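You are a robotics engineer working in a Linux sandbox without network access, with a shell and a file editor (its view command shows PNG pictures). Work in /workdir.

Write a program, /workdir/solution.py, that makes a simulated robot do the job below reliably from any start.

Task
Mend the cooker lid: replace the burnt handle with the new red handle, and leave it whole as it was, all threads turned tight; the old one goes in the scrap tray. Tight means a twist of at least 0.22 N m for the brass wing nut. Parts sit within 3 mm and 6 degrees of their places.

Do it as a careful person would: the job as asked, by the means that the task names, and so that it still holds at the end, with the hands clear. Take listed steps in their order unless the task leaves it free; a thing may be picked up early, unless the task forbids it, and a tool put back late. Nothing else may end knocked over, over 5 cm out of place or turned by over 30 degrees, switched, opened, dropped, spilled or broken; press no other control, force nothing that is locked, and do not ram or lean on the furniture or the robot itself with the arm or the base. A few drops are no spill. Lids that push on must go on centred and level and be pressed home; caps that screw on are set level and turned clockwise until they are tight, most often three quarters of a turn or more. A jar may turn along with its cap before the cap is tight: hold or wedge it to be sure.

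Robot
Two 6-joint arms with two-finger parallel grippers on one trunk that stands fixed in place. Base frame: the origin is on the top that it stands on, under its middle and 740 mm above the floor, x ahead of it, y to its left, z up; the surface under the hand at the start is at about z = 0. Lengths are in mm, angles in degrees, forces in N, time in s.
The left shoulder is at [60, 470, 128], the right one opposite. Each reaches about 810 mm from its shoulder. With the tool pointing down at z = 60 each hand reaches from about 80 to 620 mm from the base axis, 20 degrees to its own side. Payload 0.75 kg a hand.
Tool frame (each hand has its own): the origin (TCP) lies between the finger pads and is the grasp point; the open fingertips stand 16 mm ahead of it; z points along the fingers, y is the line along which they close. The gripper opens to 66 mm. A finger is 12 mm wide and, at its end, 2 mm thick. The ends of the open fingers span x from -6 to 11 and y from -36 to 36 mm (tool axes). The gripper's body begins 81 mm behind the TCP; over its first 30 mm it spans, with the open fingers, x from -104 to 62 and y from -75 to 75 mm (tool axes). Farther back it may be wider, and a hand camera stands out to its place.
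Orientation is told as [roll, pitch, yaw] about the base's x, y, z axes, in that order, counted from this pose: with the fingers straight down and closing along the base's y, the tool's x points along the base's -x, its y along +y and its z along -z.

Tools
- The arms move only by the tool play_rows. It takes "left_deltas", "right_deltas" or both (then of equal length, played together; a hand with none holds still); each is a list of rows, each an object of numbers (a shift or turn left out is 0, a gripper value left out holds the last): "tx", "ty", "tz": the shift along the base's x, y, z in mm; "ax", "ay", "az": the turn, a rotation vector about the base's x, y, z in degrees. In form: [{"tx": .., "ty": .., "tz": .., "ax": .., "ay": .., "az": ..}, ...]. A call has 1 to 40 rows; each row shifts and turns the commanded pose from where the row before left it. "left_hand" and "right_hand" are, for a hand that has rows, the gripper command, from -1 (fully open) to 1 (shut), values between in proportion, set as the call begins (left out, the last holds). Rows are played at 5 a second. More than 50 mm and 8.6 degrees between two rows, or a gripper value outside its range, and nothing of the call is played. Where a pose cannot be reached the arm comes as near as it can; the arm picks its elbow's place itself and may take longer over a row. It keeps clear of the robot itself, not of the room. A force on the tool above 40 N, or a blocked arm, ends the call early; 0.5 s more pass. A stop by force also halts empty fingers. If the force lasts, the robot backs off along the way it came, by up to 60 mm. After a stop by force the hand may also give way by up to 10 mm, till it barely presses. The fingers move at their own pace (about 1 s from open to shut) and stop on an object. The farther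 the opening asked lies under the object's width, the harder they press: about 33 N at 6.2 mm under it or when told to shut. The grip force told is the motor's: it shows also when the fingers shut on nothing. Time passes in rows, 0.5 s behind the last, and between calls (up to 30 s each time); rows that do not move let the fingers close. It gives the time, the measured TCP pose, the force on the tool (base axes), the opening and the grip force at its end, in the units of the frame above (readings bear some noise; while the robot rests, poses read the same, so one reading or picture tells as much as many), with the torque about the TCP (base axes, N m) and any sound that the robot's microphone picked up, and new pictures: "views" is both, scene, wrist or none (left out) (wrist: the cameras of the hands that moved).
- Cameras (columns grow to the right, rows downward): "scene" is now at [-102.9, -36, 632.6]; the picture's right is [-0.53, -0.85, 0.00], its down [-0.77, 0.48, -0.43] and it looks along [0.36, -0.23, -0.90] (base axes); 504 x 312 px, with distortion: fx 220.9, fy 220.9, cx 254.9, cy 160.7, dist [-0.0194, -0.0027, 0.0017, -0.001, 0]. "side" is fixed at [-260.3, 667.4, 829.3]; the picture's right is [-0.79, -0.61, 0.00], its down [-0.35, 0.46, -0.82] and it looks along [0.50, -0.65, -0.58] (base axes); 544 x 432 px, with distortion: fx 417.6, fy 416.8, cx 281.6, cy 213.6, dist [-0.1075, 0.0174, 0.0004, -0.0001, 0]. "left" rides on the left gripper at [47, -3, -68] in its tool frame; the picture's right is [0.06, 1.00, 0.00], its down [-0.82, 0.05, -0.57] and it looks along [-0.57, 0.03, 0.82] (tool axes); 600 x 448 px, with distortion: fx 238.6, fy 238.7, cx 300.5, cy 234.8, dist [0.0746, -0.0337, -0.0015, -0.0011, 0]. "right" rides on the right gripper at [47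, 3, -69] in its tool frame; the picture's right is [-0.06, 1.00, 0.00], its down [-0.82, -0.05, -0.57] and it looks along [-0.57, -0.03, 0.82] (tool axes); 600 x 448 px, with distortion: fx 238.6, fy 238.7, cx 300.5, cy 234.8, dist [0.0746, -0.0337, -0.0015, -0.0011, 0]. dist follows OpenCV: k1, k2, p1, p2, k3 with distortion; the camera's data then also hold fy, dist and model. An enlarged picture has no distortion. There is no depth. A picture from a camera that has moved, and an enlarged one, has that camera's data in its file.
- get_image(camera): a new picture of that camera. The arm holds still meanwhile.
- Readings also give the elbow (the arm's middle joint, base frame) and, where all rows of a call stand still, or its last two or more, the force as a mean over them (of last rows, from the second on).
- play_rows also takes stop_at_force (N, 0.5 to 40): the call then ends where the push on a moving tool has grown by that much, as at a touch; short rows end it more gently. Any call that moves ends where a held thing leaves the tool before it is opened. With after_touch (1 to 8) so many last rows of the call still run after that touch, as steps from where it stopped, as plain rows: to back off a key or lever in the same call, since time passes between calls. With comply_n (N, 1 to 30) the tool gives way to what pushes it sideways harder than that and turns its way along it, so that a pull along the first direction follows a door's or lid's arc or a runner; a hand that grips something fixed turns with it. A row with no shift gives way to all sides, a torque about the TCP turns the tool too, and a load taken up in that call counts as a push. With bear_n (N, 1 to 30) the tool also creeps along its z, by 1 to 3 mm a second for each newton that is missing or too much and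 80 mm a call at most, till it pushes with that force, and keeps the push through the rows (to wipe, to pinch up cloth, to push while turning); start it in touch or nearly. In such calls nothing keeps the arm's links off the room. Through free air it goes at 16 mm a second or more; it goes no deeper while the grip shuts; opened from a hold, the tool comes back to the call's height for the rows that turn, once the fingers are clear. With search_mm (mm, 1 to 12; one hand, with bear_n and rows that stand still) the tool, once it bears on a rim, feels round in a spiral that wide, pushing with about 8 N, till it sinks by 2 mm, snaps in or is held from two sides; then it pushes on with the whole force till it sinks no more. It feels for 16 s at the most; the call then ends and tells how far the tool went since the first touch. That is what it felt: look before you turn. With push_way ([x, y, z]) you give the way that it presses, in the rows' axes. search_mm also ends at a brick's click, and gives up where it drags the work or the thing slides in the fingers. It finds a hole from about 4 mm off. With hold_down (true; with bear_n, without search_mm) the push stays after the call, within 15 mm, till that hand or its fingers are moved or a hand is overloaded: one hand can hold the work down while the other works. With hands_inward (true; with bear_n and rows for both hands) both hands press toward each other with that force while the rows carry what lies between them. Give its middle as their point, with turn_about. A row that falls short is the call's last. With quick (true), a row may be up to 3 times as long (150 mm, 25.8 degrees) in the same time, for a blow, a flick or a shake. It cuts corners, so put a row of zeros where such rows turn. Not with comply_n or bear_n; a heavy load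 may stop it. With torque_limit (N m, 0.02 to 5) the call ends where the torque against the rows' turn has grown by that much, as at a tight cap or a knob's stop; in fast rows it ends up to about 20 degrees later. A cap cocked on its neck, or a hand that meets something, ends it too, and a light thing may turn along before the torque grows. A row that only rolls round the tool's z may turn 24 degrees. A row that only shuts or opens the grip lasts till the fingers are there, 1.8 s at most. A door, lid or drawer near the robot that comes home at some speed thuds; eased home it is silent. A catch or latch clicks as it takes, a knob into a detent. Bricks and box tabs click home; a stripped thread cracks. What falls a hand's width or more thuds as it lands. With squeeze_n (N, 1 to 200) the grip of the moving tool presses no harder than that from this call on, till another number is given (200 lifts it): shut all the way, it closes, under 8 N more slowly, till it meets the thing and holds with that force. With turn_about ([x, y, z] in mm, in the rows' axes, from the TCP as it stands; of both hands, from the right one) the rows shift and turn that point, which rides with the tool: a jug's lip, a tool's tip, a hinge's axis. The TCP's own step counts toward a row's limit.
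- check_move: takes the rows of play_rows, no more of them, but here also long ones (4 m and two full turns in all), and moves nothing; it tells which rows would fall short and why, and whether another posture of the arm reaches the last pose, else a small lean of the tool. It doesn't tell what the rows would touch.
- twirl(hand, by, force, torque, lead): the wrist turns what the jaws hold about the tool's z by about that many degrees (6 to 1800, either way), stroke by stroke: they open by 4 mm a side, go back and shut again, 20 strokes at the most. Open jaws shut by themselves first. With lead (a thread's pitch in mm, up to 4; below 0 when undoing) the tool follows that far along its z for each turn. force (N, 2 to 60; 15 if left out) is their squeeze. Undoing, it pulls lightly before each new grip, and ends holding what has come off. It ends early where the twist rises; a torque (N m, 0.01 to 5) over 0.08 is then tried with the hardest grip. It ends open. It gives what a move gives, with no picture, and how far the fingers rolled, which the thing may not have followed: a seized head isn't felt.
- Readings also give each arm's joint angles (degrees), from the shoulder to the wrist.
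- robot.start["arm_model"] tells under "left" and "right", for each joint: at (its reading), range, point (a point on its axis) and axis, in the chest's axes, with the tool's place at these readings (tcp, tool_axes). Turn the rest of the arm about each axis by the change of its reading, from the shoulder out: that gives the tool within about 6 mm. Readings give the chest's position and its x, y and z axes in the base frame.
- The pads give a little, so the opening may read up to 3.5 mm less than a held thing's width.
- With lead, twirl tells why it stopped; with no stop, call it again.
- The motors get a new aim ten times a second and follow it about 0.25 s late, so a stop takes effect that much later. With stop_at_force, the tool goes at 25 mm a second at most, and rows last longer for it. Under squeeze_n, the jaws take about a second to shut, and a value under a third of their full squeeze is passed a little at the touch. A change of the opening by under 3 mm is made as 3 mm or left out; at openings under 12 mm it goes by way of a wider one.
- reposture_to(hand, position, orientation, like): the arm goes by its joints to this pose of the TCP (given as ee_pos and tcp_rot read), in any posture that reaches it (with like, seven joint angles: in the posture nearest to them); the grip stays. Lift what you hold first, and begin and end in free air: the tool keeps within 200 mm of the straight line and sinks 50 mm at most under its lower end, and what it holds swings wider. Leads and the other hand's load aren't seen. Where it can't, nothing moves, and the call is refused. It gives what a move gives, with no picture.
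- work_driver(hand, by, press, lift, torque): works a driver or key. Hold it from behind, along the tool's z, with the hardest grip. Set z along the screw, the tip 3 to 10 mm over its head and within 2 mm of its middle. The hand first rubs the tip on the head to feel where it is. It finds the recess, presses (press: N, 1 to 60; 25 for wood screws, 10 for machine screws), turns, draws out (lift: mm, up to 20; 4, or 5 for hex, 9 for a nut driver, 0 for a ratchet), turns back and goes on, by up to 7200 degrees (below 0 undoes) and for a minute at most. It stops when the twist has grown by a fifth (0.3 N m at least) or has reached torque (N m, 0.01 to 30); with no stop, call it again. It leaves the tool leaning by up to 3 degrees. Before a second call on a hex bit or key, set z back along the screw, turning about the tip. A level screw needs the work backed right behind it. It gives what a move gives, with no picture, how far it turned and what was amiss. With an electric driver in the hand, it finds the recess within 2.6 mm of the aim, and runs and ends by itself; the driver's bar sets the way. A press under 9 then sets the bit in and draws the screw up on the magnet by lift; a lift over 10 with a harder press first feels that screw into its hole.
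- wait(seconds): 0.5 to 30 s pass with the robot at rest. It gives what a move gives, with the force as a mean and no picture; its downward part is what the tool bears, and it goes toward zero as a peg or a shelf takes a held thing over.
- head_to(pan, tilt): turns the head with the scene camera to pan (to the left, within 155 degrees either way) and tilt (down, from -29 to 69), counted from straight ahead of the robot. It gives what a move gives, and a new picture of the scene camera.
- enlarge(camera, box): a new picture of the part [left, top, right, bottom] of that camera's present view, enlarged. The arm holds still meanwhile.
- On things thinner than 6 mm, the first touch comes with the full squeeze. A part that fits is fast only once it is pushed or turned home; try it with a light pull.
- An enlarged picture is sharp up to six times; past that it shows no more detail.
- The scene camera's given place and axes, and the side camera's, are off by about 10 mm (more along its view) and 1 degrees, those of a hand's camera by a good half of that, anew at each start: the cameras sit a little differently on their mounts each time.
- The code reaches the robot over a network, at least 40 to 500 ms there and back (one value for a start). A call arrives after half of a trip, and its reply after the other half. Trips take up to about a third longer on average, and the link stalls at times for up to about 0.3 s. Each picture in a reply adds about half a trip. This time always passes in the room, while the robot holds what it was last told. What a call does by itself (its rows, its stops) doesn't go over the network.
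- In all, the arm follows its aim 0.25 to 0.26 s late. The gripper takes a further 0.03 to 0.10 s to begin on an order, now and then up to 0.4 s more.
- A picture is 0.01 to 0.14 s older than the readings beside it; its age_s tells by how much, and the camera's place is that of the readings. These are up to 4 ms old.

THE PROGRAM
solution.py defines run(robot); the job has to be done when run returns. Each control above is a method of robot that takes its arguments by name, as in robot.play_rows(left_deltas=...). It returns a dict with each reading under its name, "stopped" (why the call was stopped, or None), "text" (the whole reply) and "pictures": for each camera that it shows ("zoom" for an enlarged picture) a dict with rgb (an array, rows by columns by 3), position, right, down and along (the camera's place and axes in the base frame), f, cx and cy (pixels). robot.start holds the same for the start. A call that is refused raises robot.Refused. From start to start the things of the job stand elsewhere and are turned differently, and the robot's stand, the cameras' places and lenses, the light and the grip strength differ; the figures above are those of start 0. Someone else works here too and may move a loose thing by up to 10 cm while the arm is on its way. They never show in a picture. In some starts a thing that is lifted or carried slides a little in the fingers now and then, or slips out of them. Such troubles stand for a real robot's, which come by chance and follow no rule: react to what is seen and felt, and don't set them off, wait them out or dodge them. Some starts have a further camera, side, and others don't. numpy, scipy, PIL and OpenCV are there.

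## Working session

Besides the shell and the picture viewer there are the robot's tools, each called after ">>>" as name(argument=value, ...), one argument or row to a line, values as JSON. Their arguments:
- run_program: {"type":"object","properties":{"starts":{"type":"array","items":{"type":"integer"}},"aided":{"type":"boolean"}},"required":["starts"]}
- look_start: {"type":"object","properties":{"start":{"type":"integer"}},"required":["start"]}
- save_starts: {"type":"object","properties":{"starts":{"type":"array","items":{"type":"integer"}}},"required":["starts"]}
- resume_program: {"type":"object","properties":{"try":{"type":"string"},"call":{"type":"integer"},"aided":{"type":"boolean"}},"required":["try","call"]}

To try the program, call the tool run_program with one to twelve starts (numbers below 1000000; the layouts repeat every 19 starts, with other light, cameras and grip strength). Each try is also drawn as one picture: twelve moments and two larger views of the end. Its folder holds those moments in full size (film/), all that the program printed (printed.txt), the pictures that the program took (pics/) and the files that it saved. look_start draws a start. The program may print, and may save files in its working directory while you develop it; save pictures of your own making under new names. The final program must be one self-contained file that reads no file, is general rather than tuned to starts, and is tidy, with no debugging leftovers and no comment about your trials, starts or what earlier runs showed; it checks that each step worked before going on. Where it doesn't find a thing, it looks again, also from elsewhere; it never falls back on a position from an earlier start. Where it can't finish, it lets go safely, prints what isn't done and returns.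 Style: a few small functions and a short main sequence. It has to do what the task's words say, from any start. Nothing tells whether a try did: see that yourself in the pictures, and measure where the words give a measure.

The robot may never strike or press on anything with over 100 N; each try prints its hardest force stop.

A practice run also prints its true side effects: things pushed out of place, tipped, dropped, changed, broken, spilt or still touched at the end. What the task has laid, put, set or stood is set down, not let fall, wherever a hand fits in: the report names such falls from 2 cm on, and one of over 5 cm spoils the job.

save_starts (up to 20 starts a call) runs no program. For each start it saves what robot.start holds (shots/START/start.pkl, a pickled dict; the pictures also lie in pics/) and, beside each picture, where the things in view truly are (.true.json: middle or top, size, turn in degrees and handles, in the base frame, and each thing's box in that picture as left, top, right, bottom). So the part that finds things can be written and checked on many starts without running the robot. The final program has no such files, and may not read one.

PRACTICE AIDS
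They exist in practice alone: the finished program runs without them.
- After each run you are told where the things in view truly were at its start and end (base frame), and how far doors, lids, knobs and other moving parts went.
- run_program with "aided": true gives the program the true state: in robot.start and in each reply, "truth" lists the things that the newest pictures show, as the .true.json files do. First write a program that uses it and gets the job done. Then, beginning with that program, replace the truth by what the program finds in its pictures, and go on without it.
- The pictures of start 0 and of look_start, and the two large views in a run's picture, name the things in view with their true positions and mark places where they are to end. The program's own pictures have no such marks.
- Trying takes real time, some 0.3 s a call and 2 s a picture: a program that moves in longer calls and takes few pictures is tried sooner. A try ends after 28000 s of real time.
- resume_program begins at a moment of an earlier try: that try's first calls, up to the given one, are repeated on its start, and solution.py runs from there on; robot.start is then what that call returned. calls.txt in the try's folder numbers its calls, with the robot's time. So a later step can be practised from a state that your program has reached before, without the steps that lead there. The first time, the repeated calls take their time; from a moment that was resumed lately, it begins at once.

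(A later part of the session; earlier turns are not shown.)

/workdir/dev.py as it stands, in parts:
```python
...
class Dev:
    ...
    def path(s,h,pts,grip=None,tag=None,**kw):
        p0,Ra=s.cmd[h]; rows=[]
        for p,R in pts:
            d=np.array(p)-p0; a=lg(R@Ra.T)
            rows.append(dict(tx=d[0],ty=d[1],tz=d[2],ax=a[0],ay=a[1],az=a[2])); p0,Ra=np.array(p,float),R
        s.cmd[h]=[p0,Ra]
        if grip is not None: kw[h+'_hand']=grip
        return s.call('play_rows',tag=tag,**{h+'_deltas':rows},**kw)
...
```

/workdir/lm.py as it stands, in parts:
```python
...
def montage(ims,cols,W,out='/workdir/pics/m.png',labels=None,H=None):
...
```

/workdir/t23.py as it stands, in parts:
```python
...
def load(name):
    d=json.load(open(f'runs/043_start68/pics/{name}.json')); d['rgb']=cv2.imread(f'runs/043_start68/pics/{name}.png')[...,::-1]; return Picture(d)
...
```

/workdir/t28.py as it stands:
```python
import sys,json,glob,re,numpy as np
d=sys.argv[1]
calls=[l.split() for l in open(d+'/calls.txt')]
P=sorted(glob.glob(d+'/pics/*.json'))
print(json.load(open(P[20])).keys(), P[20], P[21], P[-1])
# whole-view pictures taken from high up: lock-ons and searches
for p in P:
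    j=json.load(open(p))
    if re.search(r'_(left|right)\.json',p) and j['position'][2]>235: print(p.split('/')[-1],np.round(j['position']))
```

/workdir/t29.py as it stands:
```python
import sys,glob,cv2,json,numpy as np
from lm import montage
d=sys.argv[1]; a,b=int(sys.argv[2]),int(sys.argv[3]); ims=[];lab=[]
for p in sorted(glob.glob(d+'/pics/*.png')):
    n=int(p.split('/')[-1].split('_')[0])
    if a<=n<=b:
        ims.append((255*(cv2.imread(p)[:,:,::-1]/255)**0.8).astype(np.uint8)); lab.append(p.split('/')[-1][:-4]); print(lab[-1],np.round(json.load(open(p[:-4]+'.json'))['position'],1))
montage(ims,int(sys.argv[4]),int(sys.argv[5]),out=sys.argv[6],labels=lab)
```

>>> run_program(
  starts=[94,95,96,97,98,99,100,101,102,103,104,105],
)

```text
start 94: the program ran to its end; ended at 1577 s after 947 calls; force stops 0; side effects: none; picture: runs/072_start94/film.png
truly, at the start (base frame, mm): red handle middle [191.0, -185.0, 8.0], turned -87.0 degrees; brass wing nut middle [350.0, 175.0, 76.0], turned -90.0 degrees; brass wing nut middle [350.0, 115.0, 76.0], turned -90.0 degrees; burnt handle middle [350.0, 98.0, 58.0], turned -90.0 degrees; scrap top [415.0, -77.0, 4.0], turned -55.0 degrees; scrap tray middle [415.0, -77.0, 15.0], turned -55.0 degrees; leaflet middle [642.0, 337.0, 133.0], turned -84.0 degrees
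truly, at the end (base frame, mm): red handle middle [350.0, 98.0, 58.0], turned -90.0 degrees; brass wing nut middle [350.0, 175.0, 76.0], turned 97.0 degrees; brass wing nut middle [350.0, 115.0, 76.0], turned 81.0 degrees; burnt handle middle [414.0, -83.0, 12.0], turned -55.0 degrees; scrap top [415.0, -77.0, 4.0], turned -55.0 degrees; leaflet middle [642.0, 337.0, 133.0], turned -84.0 degrees
Trouble: the red handle has slipped out of the fingers.

start 95: the program ran to its end; ended at 1348 s after 821 calls; force stops 0; side effects: none; picture: runs/072_start95/film.png
truly, at the start (base frame, mm): red handle middle [64.0, -147.0, 8.0], turned -57.0 degrees; brass wing nut middle [250.0, -75.0, 76.0], turned -90.0 degrees; brass wing nut middle [250.0, -135.0, 76.0], turned -90.0 degrees; burnt handle middle [250.0, -152.0, 58.0], turned -90.0 degrees; scrap top [331.0, -407.0, 4.0], turned -81.0 degrees; scrap tray middle [331.0, -407.0, 15.0], turned -81.0 degrees
truly, at the end (base frame, mm): red handle middle [251.0, -152.0, 58.0], turned -90.0 degrees; brass wing nut middle [250.0, -75.0, 76.0], turned -138.0 degrees; brass wing nut middle [250.0, -135.0, 76.0], turned -161.0 degrees; burnt handle middle [328.0, -407.0, 12.0], turned -81.0 degrees; scrap top [331.0, -407.0, 4.0], turned -81.0 degrees; scrap tray middle [331.0, -407.0, 15.0], turned -81.0 degrees

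start 96: the program ran to its end; ended at 1279 s after 868 calls; force stops 0; side effects: none; picture: runs/072_start96/film.png
truly, at the start (base frame, mm): red handle middle [135.0, -194.0, 8.0], turned -180.0 degrees; brass wing nut middle [350.0, -75.0, 76.0], turned -90.0 degrees; brass wing nut middle [350.0, -135.0, 76.0], turned -90.0 degrees; burnt handle middle [350.0, -152.0, 58.0], turned -90.0 degrees; scrap top [349.0, -360.0, 4.0], turned -16.0 degrees; scrap tray middle [349.0, -360.0, 15.0], turned -16.0 degrees
truly, at the end (base frame, mm): red handle middle [349.0, -153.0, 58.0], turned -90.0 degrees; brass wing nut middle [350.0, -75.0, 76.0], turned -171.0 degrees; brass wing nut middle [350.0, -135.0, 76.0], turned -170.0 degrees; burnt handle middle [346.0, -358.0, 12.0], turned 164.0 degrees; scrap top [349.0, -360.0, 4.0], turned -16.0 degrees; scrap tray middle [349.0, -360.0, 15.0], turned -16.0 degrees

start 97: the program ran to its end; ended at 1417 s after 908 calls; force stops 0; side effects: none; picture: runs/072_start97/film.png
truly, at the start (base frame, mm): red handle middle [104.0, -109.0, 8.0], turned 108.0 degrees; brass wing nut middle [350.0, 75.0, 76.0], turned -90.0 degrees; brass wing nut middle [350.0, 15.0, 76.0], turned -90.0 degrees; burnt handle middle [350.0, -2.0, 58.0], turned -90.0 degrees; scrap top [342.0, -209.0, 4.0], turned 120.0 degrees; scrap tray middle [342.0, -209.0, 15.0], turned 120.0 degrees; leaflet middle [632.0, 60.0, 133.0], turned -96.0 degrees
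truly, at the end (base frame, mm): red handle middle [350.0, -2.0, 58.0], turned -90.0 degrees; brass wing nut middle [350.0, 75.0, 76.0], turned 99.0 degrees; brass wing nut middle [350.0, 15.0, 76.0], turned 88.0 degrees; burnt handle middle [341.0, -210.0, 12.0], turned -60.0 degrees; scrap top [342.0, -209.0, 4.0], turned 120.0 degrees; scrap tray middle [342.0, -209.0, 15.0], turned 120.0 degrees
Trouble: the burnt handle has slipped out of the fingers.

start 98: the program ran to its end; ended at 1374 s after 853 calls; force stops 0; side effects: none; picture: runs/072_start98/film.png
truly, at the start (base frame, mm): red handle middle [74.0, -169.0, 8.0], turned -38.0 degrees; brass wing nut middle [250.0, 25.0, 76.0], turned -90.0 degrees; brass wing nut middle [250.0, -35.0, 76.0], turned -90.0 degrees; burnt handle middle [250.0, -52.0, 58.0], turned -90.0 degrees; scrap top [340.0, -245.0, 4.0], turned 78.0 degrees; scrap tray middle [340.0, -245.0, 15.0], turned 78.0 degrees; leaflet middle [523.0, 151.0, 133.0], turned -90.0 degrees
truly, at the end (base frame, mm): red handle middle [250.0, -53.0, 58.0], turned -90.0 degrees; brass wing nut middle [250.0, 25.0, 76.0], turned 87.0 degrees; brass wing nut middle [250.0, -35.0, 76.0], turned -156.0 degrees; burnt handle middle [339.0, -246.0, 12.0], turned -102.0 degrees; scrap top [340.0, -245.0, 4.0], turned 78.0 degrees; scrap tray middle [340.0, -245.0, 15.0], turned 78.0 degrees

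start 99: the program ran to its end; ended at 1439 s after 881 calls; force stops 0; side effects: none; picture: runs/072_start99/film.png
truly, at the start (base frame, mm): red handle middle [46.0, -197.0, 8.0], turned -133.0 degrees; brass wing nut middle [300.0, 125.0, 76.0], turned -90.0 degrees; brass wing nut middle [300.0, 65.0, 76.0], turned -90.0 degrees; burnt handle middle [300.0, 48.0, 58.0], turned -90.0 degrees; scrap top [345.0, -180.0, 4.0], turned -85.0 degrees; scrap tray middle [345.0, -180.0, 15.0], turned -85.0 degrees; leaflet middle [546.0, 61.0, 133.0], turned -91.0 degrees
truly, at the end (base frame, mm): red handle middle [300.0, 49.0, 58.0], turned -90.0 degrees; brass wing nut middle [300.0, 125.0, 76.0], turned 90.0 degrees; brass wing nut middle [300.0, 65.0, 76.0], turned 68.0 degrees; burnt handle middle [344.0, -186.0, 12.0], turned -85.0 degrees; scrap top [345.0, -180.0, 4.0], turned -85.0 degrees; scrap tray middle [345.0, -180.0, 15.0], turned -85.0 degrees

start 100: the program ran to its end; ended at 1403 s after 861 calls; force stops 0; side effects: none; picture: runs/072_start100/film.png
truly, at the start (base frame, mm): red handle middle [143.0, -200.0, 8.0], turned -58.0 degrees; brass wing nut middle [300.0, 25.0, 76.0], turned -90.0 degrees; brass wing nut middle [300.0, -35.0, 76.0], turned -90.0 degrees; burnt handle middle [300.0, -52.0, 58.0], turned -90.0 degrees; scrap top [411.0, -313.0, 4.0], turned -112.0 degrees; scrap tray middle [411.0, -313.0, 15.0], turned -112.0 degrees; leaflet middle [584.0, 225.0, 133.0], turned -90.0 degrees
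truly, at the end (base frame, mm): red handle middle [300.0, -53.0, 58.0], turned -90.0 degrees; brass wing nut middle [300.0, 25.0, 76.0], turned -88.0 degrees; brass wing nut middle [300.0, -35.0, 76.0], turned -163.0 degrees; burnt handle middle [411.0, -314.0, 12.0], turned -112.0 degrees; scrap top [411.0, -313.0, 4.0], turned -112.0 degrees; scrap tray middle [411.0, -313.0, 15.0], turned -112.0 degrees; leaflet middle [584.0, 225.0, 133.0], turned -90.0 degrees

start 101: the program ran to its end; ended at 1366 s after 879 calls; force stops 0; side effects: none; picture: runs/072_start101/film.png
truly, at the start (base frame, mm): red handle middle [177.0, -31.0, 8.0], turned -133.0 degrees; brass wing nut middle [250.0, 175.0, 76.0], turned -90.0 degrees; brass wing nut middle [250.0, 115.0, 76.0], turned -90.0 degrees; burnt handle middle [250.0, 98.0, 58.0], turned -90.0 degrees; scrap top [150.0, -213.0, 4.0], turned -161.0 degrees; leaflet middle [504.0, 158.0, 133.0], turned -84.0 degrees; scrap tray middle [150.0, -213.0, 15.0], turned -161.0 degrees
truly, at the end (base frame, mm): red handle middle [251.0, 99.0, 58.0], turned -90.0 degrees; brass wing nut middle [250.0, 175.0, 76.0], turned 88.0 degrees; brass wing nut middle [250.0, 115.0, 76.0], turned 73.0 degrees; burnt handle middle [149.0, -215.0, 12.0], turned -161.0 degrees; scrap top [150.0, -212.0, 4.0], turned -161.0 degrees; scrap tray middle [150.0, -212.0, 15.0], turned -161.0 degrees; leaflet middle [504.0, 158.0, 133.0], turned -84.0 degrees
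Trouble: the red handle is not where it should be.

start 102: the program ran to its end; ended at 1709 s after 1012 calls; force stops 0; side effects: none; picture: runs/072_start102/film.png
truly, at the start (base frame, mm): red handle middle [148.0, -13.0, 8.0], turned 55.0 degrees; brass wing nut middle [350.0, 175.0, 76.0], turned -90.0 degrees; brass wing nut middle [350.0, 115.0, 76.0], turned -90.0 degrees; burnt handle middle [350.0, 98.0, 58.0], turned -90.0 degrees; scrap top [479.0, -93.0, 4.0], turned -99.0 degrees; scrap tray middle [479.0, -93.0, 15.0], turned -99.0 degrees; leaflet middle [621.0, 276.0, 133.0], turned -100.0 degrees
truly, at the end (base frame, mm): red handle middle [350.0, 97.0, 58.0], turned -90.0 degrees; brass wing nut middle [350.0, 175.0, 76.0], turned 110.0 degrees; brass wing nut middle [350.0, 115.0, 76.0], turned 105.0 degrees; burnt handle middle [477.0, -93.0, 12.0], turned -99.0 degrees; scrap top [479.0, -93.0, 4.0], turned -99.0 degrees; leaflet middle [621.0, 276.0, 133.0], turned -100.0 degrees
Trouble: the red handle has slipped out of the fingers.
Trouble: the inner wing nut is not where it should be.

start 103: the program ran to its end; ended at 1659 s after 874 calls; force stops 0; side effects: none; picture: runs/072_start103/film.png
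truly, at the start (base frame, mm): red handle middle [144.0, -191.0, 8.0], turned -1.0 degrees; brass wing nut middle [300.0, 125.0, 76.0], turned -90.0 degrees; brass wing nut middle [300.0, 65.0, 76.0], turned -90.0 degrees; burnt handle middle [300.0, 48.0, 58.0], turned -90.0 degrees; scrap top [448.0, -193.0, 4.0], turned -74.0 degrees; scrap tray middle [448.0, -193.0, 15.0], turned -74.0 degrees; leaflet middle [618.0, 184.0, 133.0], turned -86.0 degrees
truly, at the end (base frame, mm): red handle middle [300.0, 49.0, 58.0], turned -90.0 degrees; brass wing nut middle [300.0, 125.0, 76.0], turned 101.0 degrees; brass wing nut middle [300.0, 65.0, 76.0], turned 66.0 degrees; burnt handle middle [445.0, -193.0, 12.0], turned -74.0 degrees; scrap top [448.0, -192.0, 4.0], turned -74.0 degrees; scrap tray middle [448.0, -192.0, 15.0], turned -74.0 degrees

start 104: the program ran to its end; ended at 1380 s after 862 calls; force stops 0; side effects: none; picture: runs/072_start104/film.png
truly, at the start (base frame, mm): red handle middle [100.0, -204.0, 8.0], turned 132.0 degrees; brass wing nut middle [250.0, 25.0, 76.0], turned -90.0 degrees; brass wing nut middle [250.0, -35.0, 76.0], turned -90.0 degrees; burnt handle middle [250.0, -52.0, 58.0], turned -90.0 degrees; scrap top [356.0, -215.0, 4.0], turned -89.0 degrees; leaflet middle [558.0, 170.0, 133.0], turned -97.0 degrees; scrap tray middle [356.0, -215.0, 15.0], turned -89.0 degrees
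truly, at the end (base frame, mm): red handle middle [251.0, -52.0, 58.0], turned -90.0 degrees; brass wing nut middle [250.0, 25.0, 76.0], turned -102.0 degrees; brass wing nut middle [250.0, -35.0, 76.0], turned -154.0 degrees; burnt handle middle [357.0, -216.0, 12.0], turned -89.0 degrees; scrap top [357.0, -214.0, 4.0], turned -89.0 degrees; scrap tray middle [357.0, -214.0, 15.0], turned -89.0 degrees

start 105: the program ran to its end; ended at 1246 s after 847 calls; force stops 0; side effects: none; picture: runs/072_start105/film.png
truly, at the start (base frame, mm): red handle middle [153.0, -161.0, 8.0], turned 110.0 degrees; brass wing nut middle [300.0, 75.0, 76.0], turned -90.0 degrees; brass wing nut middle [300.0, 15.0, 76.0], turned -90.0 degrees; burnt handle middle [300.0, -2.0, 58.0], turned -90.0 degrees; scrap top [359.0, -256.0, 4.0], turned -86.0 degrees; leaflet middle [538.0, 41.0, 133.0], turned -90.0 degrees; scrap tray middle [359.0, -256.0, 15.0], turned -86.0 degrees
truly, at the end (base frame, mm): red handle middle [300.0, -3.0, 58.0], turned -90.0 degrees; brass wing nut middle [300.0, 75.0, 76.0], turned 94.0 degrees; brass wing nut middle [300.0, 15.0, 76.0], turned 96.0 degrees; burnt handle middle [358.0, -256.0, 12.0], turned -85.0 degrees; scrap top [359.0, -256.0, 4.0], turned -86.0 degrees; scrap tray middle [359.0, -256.0, 15.0], turned -86.0 degrees
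```

```bash
cd /workdir; ls runs/072_start94/film; python3 - <<'E'
import cv2,glob,numpy as np
from lm import montage
ims=[];lab=[]
for s in range(94,106):
    im=cv2.imread(f'runs/072_start{s}/film.png')[:,:,::-1]
    ims.append(np.ascontiguousarray(im[600:,:640])); lab.append(str(s))
montage(ims,3,560,labels=lab)
E
for s in 94 97 101 102; do echo == $s; python3 t28.py runs/072_start$s | tail -n +4 | awk '{printf "%s ",$1} END{print ""}'; done
```

```text
00_0s.png
01_34s.png
02_85s.png
03_153s.png
04_241s.png
05_374s.png
06_572s.png
07_705s.png
08_867s.png
09_1070s.png
10_1322s.png
11_1577s.png
== 94
028_left.json 445_right.json 448_right.json 509_right.json 551_right.json 
== 97
028_left.json 445_right.json 448_right.json 480_right.json 483_right.json 490_right.json 557_right.json 
== 101
028_left.json 433_right.json 436_right.json 492_right.json 521_right.json 
== 102
028_left.json 507_right.json 560_right.json 566_right.json 658_left.json 664_left.json 672_left.json 
```

View /workdir/pics/m.png

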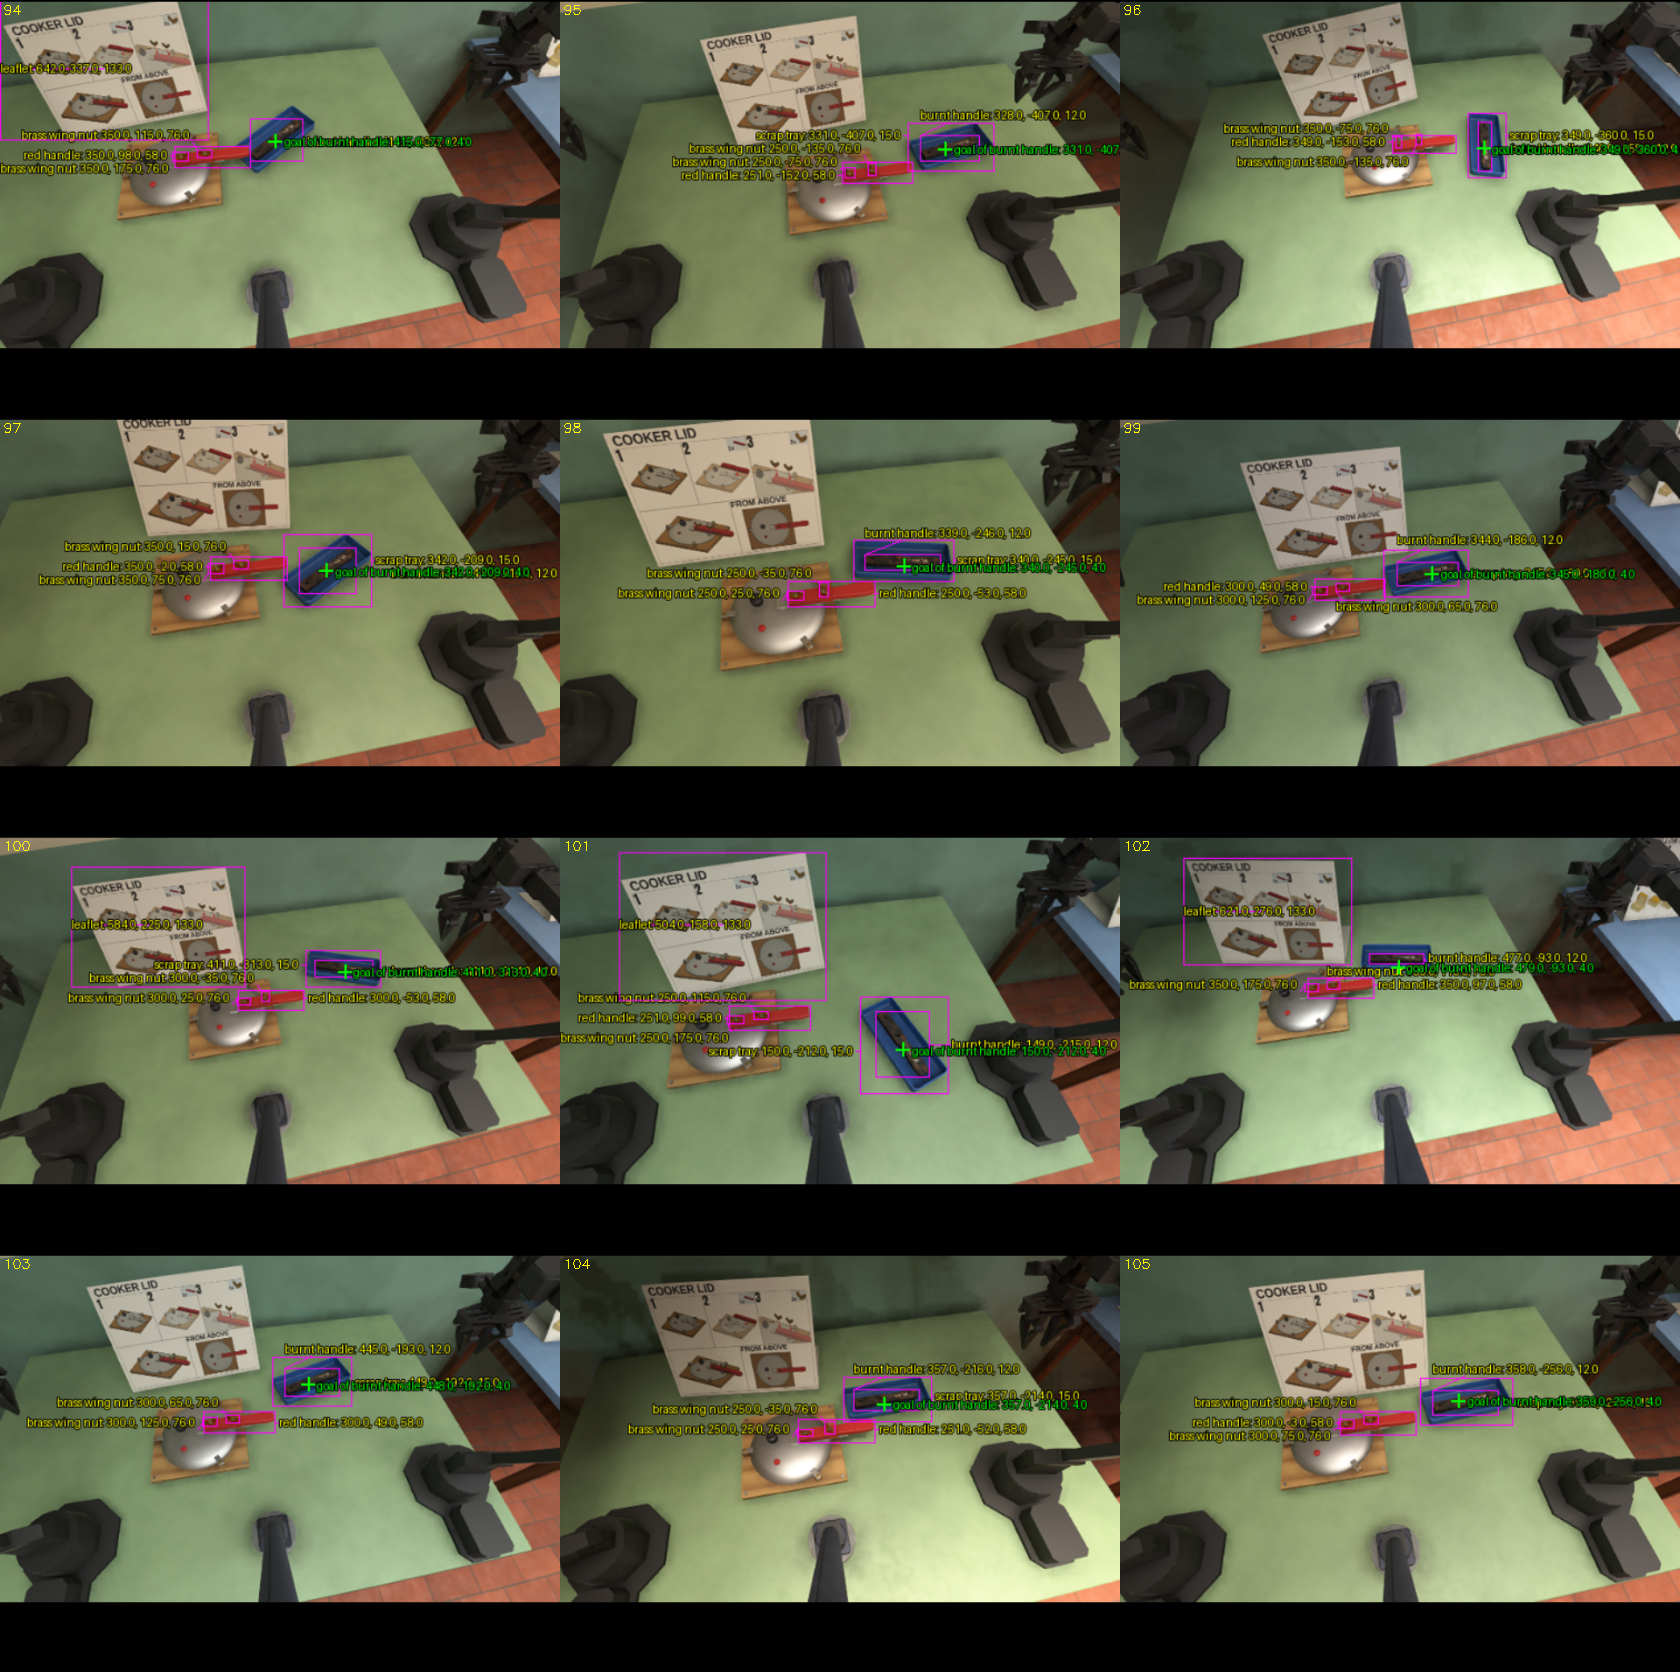

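>>> run_program(
  starts=[106,107,108,109,110,111,112,113,114,115,116,117],
)

```text
start 106: the program ran to its end; ended at 1425 s after 884 calls; force stops 0; side effects: none; picture: runs/073_start106/film.png
truly, at the start (base frame, mm): red handle middle [165.0, -136.0, 8.0], turned 135.0 degrees; brass wing nut middle [350.0, 175.0, 76.0], turned -90.0 degrees; brass wing nut middle [350.0, 115.0, 76.0], turned -90.0 degrees; burnt handle middle [350.0, 98.0, 58.0], turned -90.0 degrees; scrap top [455.0, -165.0, 4.0], turned -63.0 degrees; scrap tray middle [455.0, -165.0, 15.0], turned -63.0 degrees; leaflet middle [636.0, 262.0, 133.0], turned -98.0 degrees
truly, at the end (base frame, mm): red handle middle [350.0, 99.0, 58.0], turned -90.0 degrees; brass wing nut middle [350.0, 175.0, 76.0], turned 103.0 degrees; brass wing nut middle [350.0, 115.0, 76.0], turned 89.0 degrees; burnt handle middle [456.0, -165.0, 12.0], turned -63.0 degrees; scrap top [456.0, -164.0, 4.0], turned -63.0 degrees; leaflet middle [636.0, 262.0, 133.0], turned -98.0 degrees; scrap tray middle [456.0, -164.0, 15.0], turned -63.0 degrees

start 107: the program ran to its end; ended at 1262 s after 852 calls; force stops 0; side effects: none; picture: runs/073_start107/film.png
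truly, at the start (base frame, mm): red handle middle [105.0, -186.0, 8.0], turned 125.0 degrees; brass wing nut middle [350.0, -25.0, 76.0], turned -90.0 degrees; brass wing nut middle [350.0, -85.0, 76.0], turned -90.0 degrees; burnt handle middle [350.0, -102.0, 58.0], turned -90.0 degrees; scrap top [451.0, -318.0, 4.0], turned -85.0 degrees; scrap tray middle [451.0, -318.0, 15.0], turned -85.0 degrees; leaflet middle [671.0, -49.0, 133.0], turned -86.0 degrees
truly, at the end (base frame, mm): red handle middle [351.0, -102.0, 58.0], turned -90.0 degrees; brass wing nut middle [350.0, -25.0, 76.0], turned -156.0 degrees; brass wing nut middle [350.0, -85.0, 76.0], turned -171.0 degrees; burnt handle middle [451.0, -317.0, 12.0], turned -85.0 degrees; scrap top [451.0, -318.0, 4.0], turned -85.0 degrees; scrap tray middle [451.0, -318.0, 15.0], turned -85.0 degrees

start 108: the program ran to its end; ended at 1397 s after 868 calls; force stops 0; side effects: none; picture: runs/073_start108/film.png
truly, at the start (base frame, mm): red handle middle [205.0, -239.0, 8.0], turned 5.0 degrees; brass wing nut middle [300.0, 75.0, 76.0], turned -90.0 degrees; brass wing nut middle [300.0, 15.0, 76.0], turned -90.0 degrees; burnt handle middle [300.0, -2.0, 58.0], turned -90.0 degrees; scrap top [439.0, -268.0, 4.0], turned -89.0 degrees; leaflet middle [555.0, 146.0, 133.0], turned -86.0 degrees; scrap tray middle [439.0, -268.0, 15.0], turned -89.0 degrees
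truly, at the end (base frame, mm): red handle middle [301.0, -1.0, 58.0], turned -90.0 degrees; brass wing nut middle [300.0, 75.0, 76.0], turned 91.0 degrees; brass wing nut middle [300.0, 15.0, 76.0], turned 101.0 degrees; burnt handle middle [438.0, -268.0, 12.0], turned -89.0 degrees; scrap top [439.0, -268.0, 4.0], turned -89.0 degrees; scrap tray middle [439.0, -268.0, 15.0], turned -89.0 degrees

start 109: the program ran to its end; ended at 1627 s after 903 calls; force stops 0; side effects: none; picture: runs/073_start109/film.png
truly, at the start (base frame, mm): red handle middle [39.0, -148.0, 8.0], turned -17.0 degrees; brass wing nut middle [350.0, 75.0, 76.0], turned -90.0 degrees; brass wing nut middle [350.0, 15.0, 76.0], turned -90.0 degrees; burnt handle middle [350.0, -2.0, 58.0], turned -90.0 degrees; scrap top [356.0, -182.0, 4.0], turned 75.0 degrees; scrap tray middle [356.0, -182.0, 15.0], turned 75.0 degrees; leaflet middle [588.0, 261.0, 133.0], turned -85.0 degrees
truly, at the end (base frame, mm): red handle middle [350.0, -2.0, 58.0], turned -90.0 degrees; brass wing nut middle [350.0, 75.0, 76.0], turned 94.0 degrees; brass wing nut middle [350.0, 15.0, 76.0], turned 80.0 degrees; burnt handle middle [354.0, -183.0, 12.0], turned -105.0 degrees; scrap top [356.0, -182.0, 4.0], turned 75.0 degrees; scrap tray middle [356.0, -182.0, 15.0], turned 75.0 degrees; leaflet middle [588.0, 261.0, 133.0], turned -85.0 degrees

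start 110: the program ran to its end; ended at 1356 s after 908 calls; force stops 0; side effects: none; picture: runs/073_start110/film.png
truly, at the start (base frame, mm): red handle middle [109.0, -238.0, 8.0], turned -101.0 degrees; brass wing nut middle [350.0, -25.0, 76.0], turned -90.0 degrees; brass wing nut middle [350.0, -85.0, 76.0], turned -90.0 degrees; burnt handle middle [350.0, -102.0, 58.0], turned -90.0 degrees; scrap top [335.0, -297.0, 4.0], turned 96.0 degrees; scrap tray middle [335.0, -297.0, 15.0], turned 96.0 degrees; leaflet middle [636.0, 135.0, 133.0], turned -87.0 degrees
truly, at the end (base frame, mm): red handle middle [351.0, -101.0, 58.0], turned -90.0 degrees; brass wing nut middle [350.0, -25.0, 76.0], turned 25.0 degrees; brass wing nut middle [350.0, -85.0, 76.0], turned -176.0 degrees; burnt handle middle [334.0, -300.0, 12.0], turned -84.0 degrees; scrap top [335.0, -297.0, 4.0], turned 96.0 degrees; scrap tray middle [335.0, -297.0, 15.0], turned 96.0 degrees
Trouble: the outer wing nut is not where it should be.

start 111: the program ran to its end; ended at 1372 s after 948 calls; force stops 0; side effects: none; picture: runs/073_start111/film.png
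truly, at the start (base frame, mm): red handle middle [143.0, -164.0, 8.0], turned 110.0 degrees; brass wing nut middle [350.0, 25.0, 76.0], turned -90.0 degrees; brass wing nut middle [350.0, -35.0, 76.0], turned -90.0 degrees; burnt handle middle [350.0, -52.0, 58.0], turned -90.0 degrees; scrap top [293.0, -283.0, 4.0], turned -84.0 degrees; leaflet middle [624.0, 30.0, 133.0], turned -96.0 degrees; scrap tray middle [293.0, -283.0, 15.0], turned -84.0 degrees
truly, at the end (base frame, mm): red handle middle [349.0, -53.0, 58.0], turned -90.0 degrees; brass wing nut middle [350.0, 25.0, 76.0], turned -87.0 degrees; brass wing nut middle [350.0, -35.0, 76.0], turned 174.0 degrees; burnt handle middle [291.0, -286.0, 12.0], turned -84.0 degrees; scrap top [293.0, -283.0, 4.0], turned -84.0 degrees; scrap tray middle [293.0, -283.0, 15.0], turned -84.0 degrees
Trouble: the right arm was stopped (stopped in row 3 (right hand): the held thing left the tool; the commanded pose is now the measured one).
Trouble: the burnt handle has slipped out of the fingers.

start 112: the program ran to its end; ended at 1492 s after 892 calls; force stops 0; side effects: none; picture: runs/073_start112/film.png
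truly, at the start (base frame, mm): red handle middle [229.0, -234.0, 8.0], turned 54.0 degrees; brass wing nut middle [300.0, 75.0, 76.0], turned -90.0 degrees; brass wing nut middle [300.0, 15.0, 76.0], turned -90.0 degrees; burnt handle middle [300.0, -2.0, 58.0], turned -90.0 degrees; scrap top [448.0, -236.0, 4.0], turned -103.0 degrees; leaflet middle [556.0, 138.0, 133.0], turned -94.0 degrees; scrap tray middle [448.0, -236.0, 15.0], turned -103.0 degrees
truly, at the end (base frame, mm): red handle middle [301.0, -2.0, 58.0], turned -90.0 degrees; brass wing nut middle [300.0, 75.0, 76.0], turned -110.0 degrees; brass wing nut middle [300.0, 15.0, 76.0], turned 91.0 degrees; burnt handle middle [446.0, -239.0, 12.0], turned -103.0 degrees; scrap top [448.0, -236.0, 4.0], turned -103.0 degrees; scrap tray middle [448.0, -236.0, 15.0], turned -103.0 degrees

start 113: the program ran to its end; ended at 1549 s after 923 calls; force stops 1, the hardest at 48 N; side effects: none; picture: runs/073_start113/film.png
truly, at the start (base frame, mm): red handle middle [191.0, -185.0, 8.0], turned -87.0 degrees; brass wing nut middle [350.0, 175.0, 76.0], turned -90.0 degrees; brass wing nut middle [350.0, 115.0, 76.0], turned -90.0 degrees; burnt handle middle [350.0, 98.0, 58.0], turned -90.0 degrees; scrap top [415.0, -77.0, 4.0], turned -55.0 degrees; scrap tray middle [415.0, -77.0, 15.0], turned -55.0 degrees; leaflet middle [642.0, 338.0, 133.0], turned -84.0 degrees
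truly, at the end (base frame, mm): red handle middle [350.0, 98.0, 58.0], turned -90.0 degrees; brass wing nut middle [350.0, 175.0, 76.0], turned 104.0 degrees; brass wing nut middle [350.0, 115.0, 76.0], turned 91.0 degrees; burnt handle middle [413.0, -77.0, 12.0], turned -55.0 degrees; scrap top [415.0, -77.0, 4.0], turned -55.0 degrees; leaflet middle [642.0, 338.0, 133.0], turned -84.0 degrees
Trouble: the right arm was stopped (stopped in row 11 (right hand): the force on the tool passed its limit at 48 N (the readings are from after the stop); the commanded pose is now the measured one).

start 114: the program ran to its end; ended at 1393 s after 869 calls; force stops 0; side effects: none; picture: runs/073_start114/film.png
truly, at the start (base frame, mm): red handle middle [64.0, -147.0, 8.0], turned -57.0 degrees; brass wing nut middle [250.0, -75.0, 76.0], turned -90.0 degrees; brass wing nut middle [250.0, -135.0, 76.0], turned -90.0 degrees; burnt handle middle [250.0, -152.0, 58.0], turned -90.0 degrees; scrap top [331.0, -407.0, 4.0], turned -81.0 degrees; scrap tray middle [331.0, -407.0, 15.0], turned -81.0 degrees
truly, at the end (base frame, mm): red handle middle [251.0, -152.0, 58.0], turned -90.0 degrees; brass wing nut middle [250.0, -75.0, 76.0], turned -141.0 degrees; brass wing nut middle [250.0, -135.0, 76.0], turned -138.0 degrees; burnt handle middle [330.0, -407.0, 12.0], turned -81.0 degrees; scrap top [331.0, -407.0, 4.0], turned -81.0 degrees; scrap tray middle [331.0, -407.0, 15.0], turned -81.0 degrees
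Trouble: the red handle has slipped out of the fingers.

start 115: the program ran to its end; ended at 1372 s after 883 calls; force stops 0; side effects: none; picture: runs/073_start115/film.png
truly, at the start (base frame, mm): red handle middle [135.0, -194.0, 8.0], turned -180.0 degrees; brass wing nut middle [350.0, -75.0, 76.0], turned -90.0 degrees; brass wing nut middle [350.0, -135.0, 76.0], turned -90.0 degrees; burnt handle middle [350.0, -152.0, 58.0], turned -90.0 degrees; scrap top [349.0, -359.0, 4.0], turned -16.0 degrees; scrap tray middle [349.0, -359.0, 15.0], turned -16.0 degrees
truly, at the end (base frame, mm): red handle middle [350.0, -153.0, 58.0], turned -90.0 degrees; brass wing nut middle [350.0, -75.0, 76.0], turned -151.0 degrees; brass wing nut middle [350.0, -135.0, 76.0], turned -172.0 degrees; burnt handle middle [344.0, -360.0, 12.0], turned 165.0 degrees; scrap top [349.0, -359.0, 4.0], turned -16.0 degrees; scrap tray middle [349.0, -359.0, 15.0], turned -16.0 degrees
Trouble: the red handle is not where it should be.

start 116: the program ran to its end; ended at 1393 s after 941 calls; force stops 0; side effects: none; picture: runs/073_start116/film.png
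truly, at the start (base frame, mm): red handle middle [104.0, -109.0, 8.0], turned 108.0 degrees; brass wing nut middle [350.0, 75.0, 76.0], turned -90.0 degrees; brass wing nut middle [350.0, 15.0, 76.0], turned -90.0 degrees; burnt handle middle [350.0, -2.0, 58.0], turned -90.0 degrees; scrap top [342.0, -209.0, 4.0], turned 120.0 degrees; scrap tray middle [342.0, -209.0, 15.0], turned 120.0 degrees; leaflet middle [632.0, 60.0, 133.0], turned -96.0 degrees
truly, at the end (base frame, mm): red handle middle [350.0, -2.0, 58.0], turned -90.0 degrees; brass wing nut middle [350.0, 75.0, 76.0], turned 100.0 degrees; brass wing nut middle [350.0, 15.0, 76.0], turned 78.0 degrees; burnt handle middle [340.0, -209.0, 12.0], turned -60.0 degrees; scrap top [342.0, -209.0, 4.0], turned 120.0 degrees; scrap tray middle [342.0, -209.0, 15.0], turned 120.0 degrees
Trouble: the inner wing nut is not where it should be.

start 117: the program ran to its end; ended at 1472 s after 857 calls; force stops 0; side effects: none; picture: runs/073_start117/film.png
truly, at the start (base frame, mm): red handle middle [74.0, -169.0, 8.0], turned -38.0 degrees; brass wing nut middle [250.0, 25.0, 76.0], turned -90.0 degrees; brass wing nut middle [250.0, -35.0, 76.0], turned -90.0 degrees; burnt handle middle [250.0, -52.0, 58.0], turned -90.0 degrees; scrap top [340.0, -245.0, 4.0], turned 78.0 degrees; leaflet middle [523.0, 151.0, 133.0], turned -90.0 degrees; scrap tray middle [340.0, -245.0, 15.0], turned 78.0 degrees
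truly, at the end (base frame, mm): red handle middle [250.0, -53.0, 58.0], turned -90.0 degrees; brass wing nut middle [250.0, 25.0, 76.0], turned 93.0 degrees; brass wing nut middle [250.0, -35.0, 76.0], turned -155.0 degrees; burnt handle middle [339.0, -246.0, 12.0], turned -102.0 degrees; scrap top [340.0, -245.0, 4.0], turned 78.0 degrees; scrap tray middle [340.0, -245.0, 15.0], turned 78.0 degrees
```

```bash
cd /workdir; python3 t29.py runs/072_start101 490 530 4 400 pics/m.png; ls runs/072_start101/pics | grep -E '^(49|50|51|52).*png' | tr '\n' ' '
```

```text
492_right [152.9 -95.7 266.5]
493_zoom [152.9 -95.7 266.6]
497_right [130.8 -70.2 184.5]
498_zoom [130.8 -70.2 184.5]
505_right [129.3 -67.8 100.3]
506_zoom [129.3 -67.9 100.3]
515_right [ 135.6 -128.1  204.1]
521_right [151.8 -95.5 265.2]
522_zoom [151.8 -95.5 265.3]
526_right [194.2 -77.5 184.6]
527_zoom [194.2 -77.5 184.6]
492_right.png 493_zoom.png 497_right.png 498_zoom.png 505_right.png 506_zoom.png 515_right.png 521_right.png 522_zoom.png 526_right.png 527_zoom.png 
```

View /workdir/pics/m.png

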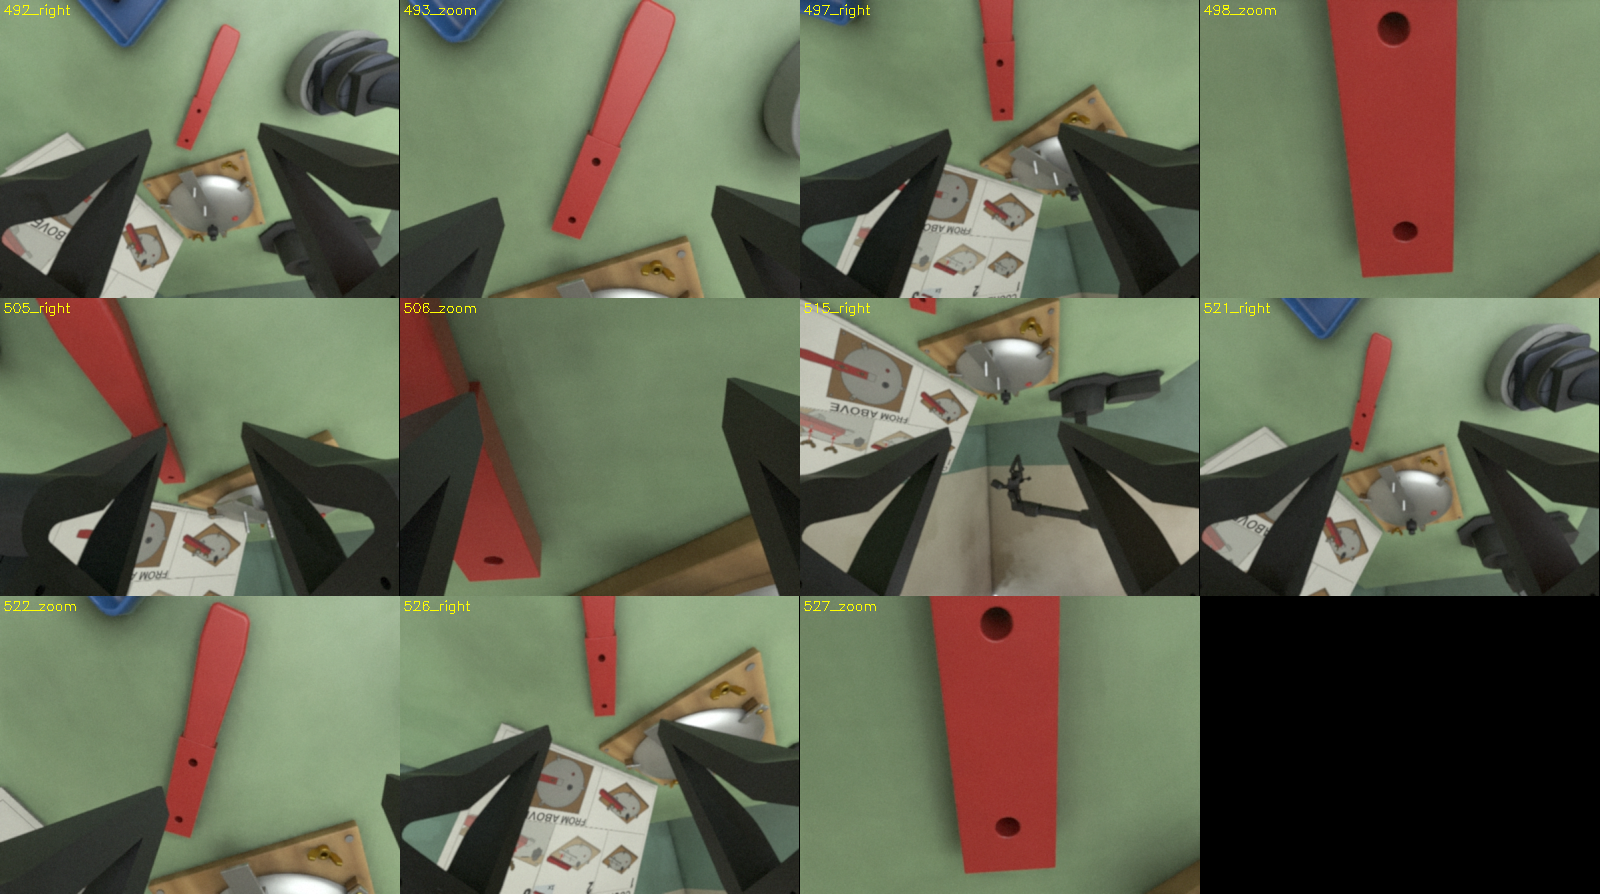

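```bash
cd /workdir; for s in 113 111; do echo == $s; python3 - $s <<'E'
import json,glob,sys,os
s=sys.argv[1]
for f in sorted(glob.glob(f'runs/073_start{s}/pics/*_right.json')):
    j=json.load(open(f)); n=int(os.path.basename(f).split('_')[0])
    if (s=='113' or 200<n<640): print(n,[round(x) for x in j['position']],end='; ')
print()
E
done
```

```text
== 113
0 [288, -113, 311]; 427 [192, -128, 204]; 433 [321, -179, 244]; 436 [321, -179, 245]; 443 [352, 13, 131]; 450 [348, 17, 105]; 489 [202, -134, 195]; 495 [326, -183, 246]; 498 [326, -182, 246]; 506 [305, -434, 260]; 513 [338, -450, 197]; 520 [338, -447, 118]; 524 [337, -447, 88]; 531 [340, -447, 123]; 539 [440, -106, 201]; 545 [437, -108, 117]; 548 [437, -108, 116]; 558 [435, -106, 88]; 567 [171, -237, 267]; 573 [198, -286, 179]; 580 [194, -284, 91]; 585 [196, -285, 62]; 593 [195, -285, 94]; 604 [352, 5, 137]; 607 [352, 4, 136]; 617 [351, 3, 134]; 633 [350, 3, 124]; 642 [349, 1, 107]; 
== 111
253 [222, -138, 225]; 259 [348, 17, 198]; 265 [350, 13, 189]; 273 [350, 14, 188]; 277 [349, 13, 163]; 291 [336, 13, 162]; 308 [337, 14, 163]; 320 [338, 14, 163]; 332 [337, 14, 163]; 341 [337, 14, 161]; 350 [338, 14, 162]; 363 [337, 15, 161]; 372 [336, 14, 162]; 381 [337, 15, 165]; 390 [336, 16, 165]; 401 [336, 16, 164]; 410 [335, 16, 166]; 421 [385, -5, 192]; 428 [315, -64, 126]; 431 [315, -64, 126]; 441 [316, -58, 100]; 451 [230, -322, 267]; 454 [230, -322, 266]; 461 [345, -87, 168]; 466 [340, -86, 135]; 472 [343, -86, 173]; 487 [227, -154, 225]; 493 [233, -324, 265]; 496 [233, -324, 265]; 503 [290, -568, 264]; 516 [197, -529, 261]; 524 [268, -583, 197]; 531 [270, -582, 116]; 536 [271, -586, 87]; 542 [271, -585, 116]; 550 [286, -322, 197]; 556 [289, -320, 118]; 559 [289, -320, 118]; 569 [286, -321, 87]; 578 [114, -225, 265];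 583 [127, -126, 206]; 591 [127, -125, 123]; 595 [128, -124, 94]; 602 [128, -122, 125]; 612 [340, -85, 170]; 615 [340, -85, 169]; 626 [342, -85, 165]; 636 [343, -84, 156]; 
```

```bash
cd /workdir; sed -n '440,490p' runs/073_start113/calls.txt | awk '{printf "%s %s %s; ",$1,$2,$4}'; echo; python3 t29.py runs/073_start113 425 515 4 400 pics/m.png; cp pics/m.png pics/m113.png; python3 t29.py runs/073_start111 405 505 5 320 pics/m.png
```

```text
440 761.0 play_rows; 441 762.3 wait; 442 762.6 get_image; 443 763.8 reposture_to; 444 768.1 play_rows; 445 769.3 play_rows; 446 770.5 play_rows; 447 771.8 wait; 448 772.0 get_image; 449 772.6 enlarge; 450 774.1 wait; 451 774.3 get_image; 452 774.7 enlarge; 453 776.0 reposture_to; 454 778.7 play_rows; 455 779.9 play_rows; 456 781.1 play_rows; 457 782.4 wait; 458 782.6 get_image; 459 783.2 enlarge; 460 784.2 enlarge; 461 785.3 enlarge; 462 788.2 reposture_to; 463 790.5 play_rows; 464 791.8 wait; 465 792.1 get_image; 466 792.5 enlarge; 467 793.9 reposture_to; 468 795.0 play_rows; 469 797.4 play_rows; 470 798.6 play_rows; 471 799.9 wait; 472 800.1 get_image; 473 800.5 enlarge; 474 802.5 play_rows; 475 803.8 wait; 476 804.1 get_image; 477 804.5 enlarge; 478 805.9 play_rows; 479 807.0 play_rows; 480 808.8 play_rows; 481 812.0 play_rows; 482 813.3 wait; 483 813.5 get_image; 484 813.9 enlarge; 485 816.0 play_rows; 486 817.0 reposture_to; 487 823.9 play_rows; 488 825.1 play_rows; 489 826.4 wait; 490 826.6 get_image; 
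427_right [ 191.7 -128.3  203.7]
433_right [ 320.8 -178.6  244.1]
434_zoom [ 320.8 -178.6  244.3]
436_right [ 320.9 -178.6  244.6]
437_zoom [ 320.9 -178.6  244.7]
443_right [351.8  13.1 130.8]
444_zoom [351.8  13.1 131. ]
450_right [348.1  17.1 104.8]
451_zoom [348.1  17.1 104.7]
489_right [ 202.2 -133.7  195.3]
495_right [ 326.3 -182.6  245.6]
496_zoom [ 326.3 -182.6  245.7]
498_right [ 326.4 -182.5  246. ]
499_zoom [ 326.4 -182.5  246.1]
506_right [ 305.4 -433.7  260.2]
507_zoom [ 305.4 -433.7  260.2]
508_zoom [ 305.4 -433.7  260.3]
509_zoom [ 305.5 -433.7  260.3]
513_right [ 337.7 -449.9  196.8]
514_zoom [ 337.6 -449.9  196.8]
410_right [335.1  15.6 166.2]
411_zoom [335.1  15.6 166.2]
421_right [384.9  -5.3 191.6]
422_zoom [384.9  -5.2 191.7]
428_right [314.6 -64.4 126.5]
429_zoom [314.6 -64.4 126.5]
431_right [314.6 -64.5 126.1]
441_right [315.5 -57.6 100. ]
442_zoom [315.5 -57.6 100. ]
451_right [ 229.9 -321.8  266.6]
452_zoom [ 229.9 -321.8  266.6]
454_right [ 229.9 -321.8  266.5]
455_zoom [ 229.9 -321.8  266.5]
461_right [345.1 -86.8 167.7]
462_zoom [345.1 -86.8 167.7]
466_right [340.5 -85.6 135.1]
467_zoom [340.5 -85.6 135.1]
472_right [342.9 -85.6 173.2]
473_zoom [342.9 -85.5 173.2]
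487_right [ 227.3 -153.5  225.3]
493_right [ 232.8 -324.2  265.1]
494_zoom [ 232.8 -324.2  265.1]
496_right [ 232.9 -324.2  265.2]
497_zoom [ 232.9 -324.2  265.2]
503_right [ 289.5 -567.9  264.1]
504_zoom [ 289.5 -567.9  264.1]
505_zoom [ 289.5 -567.9  264.1]
```

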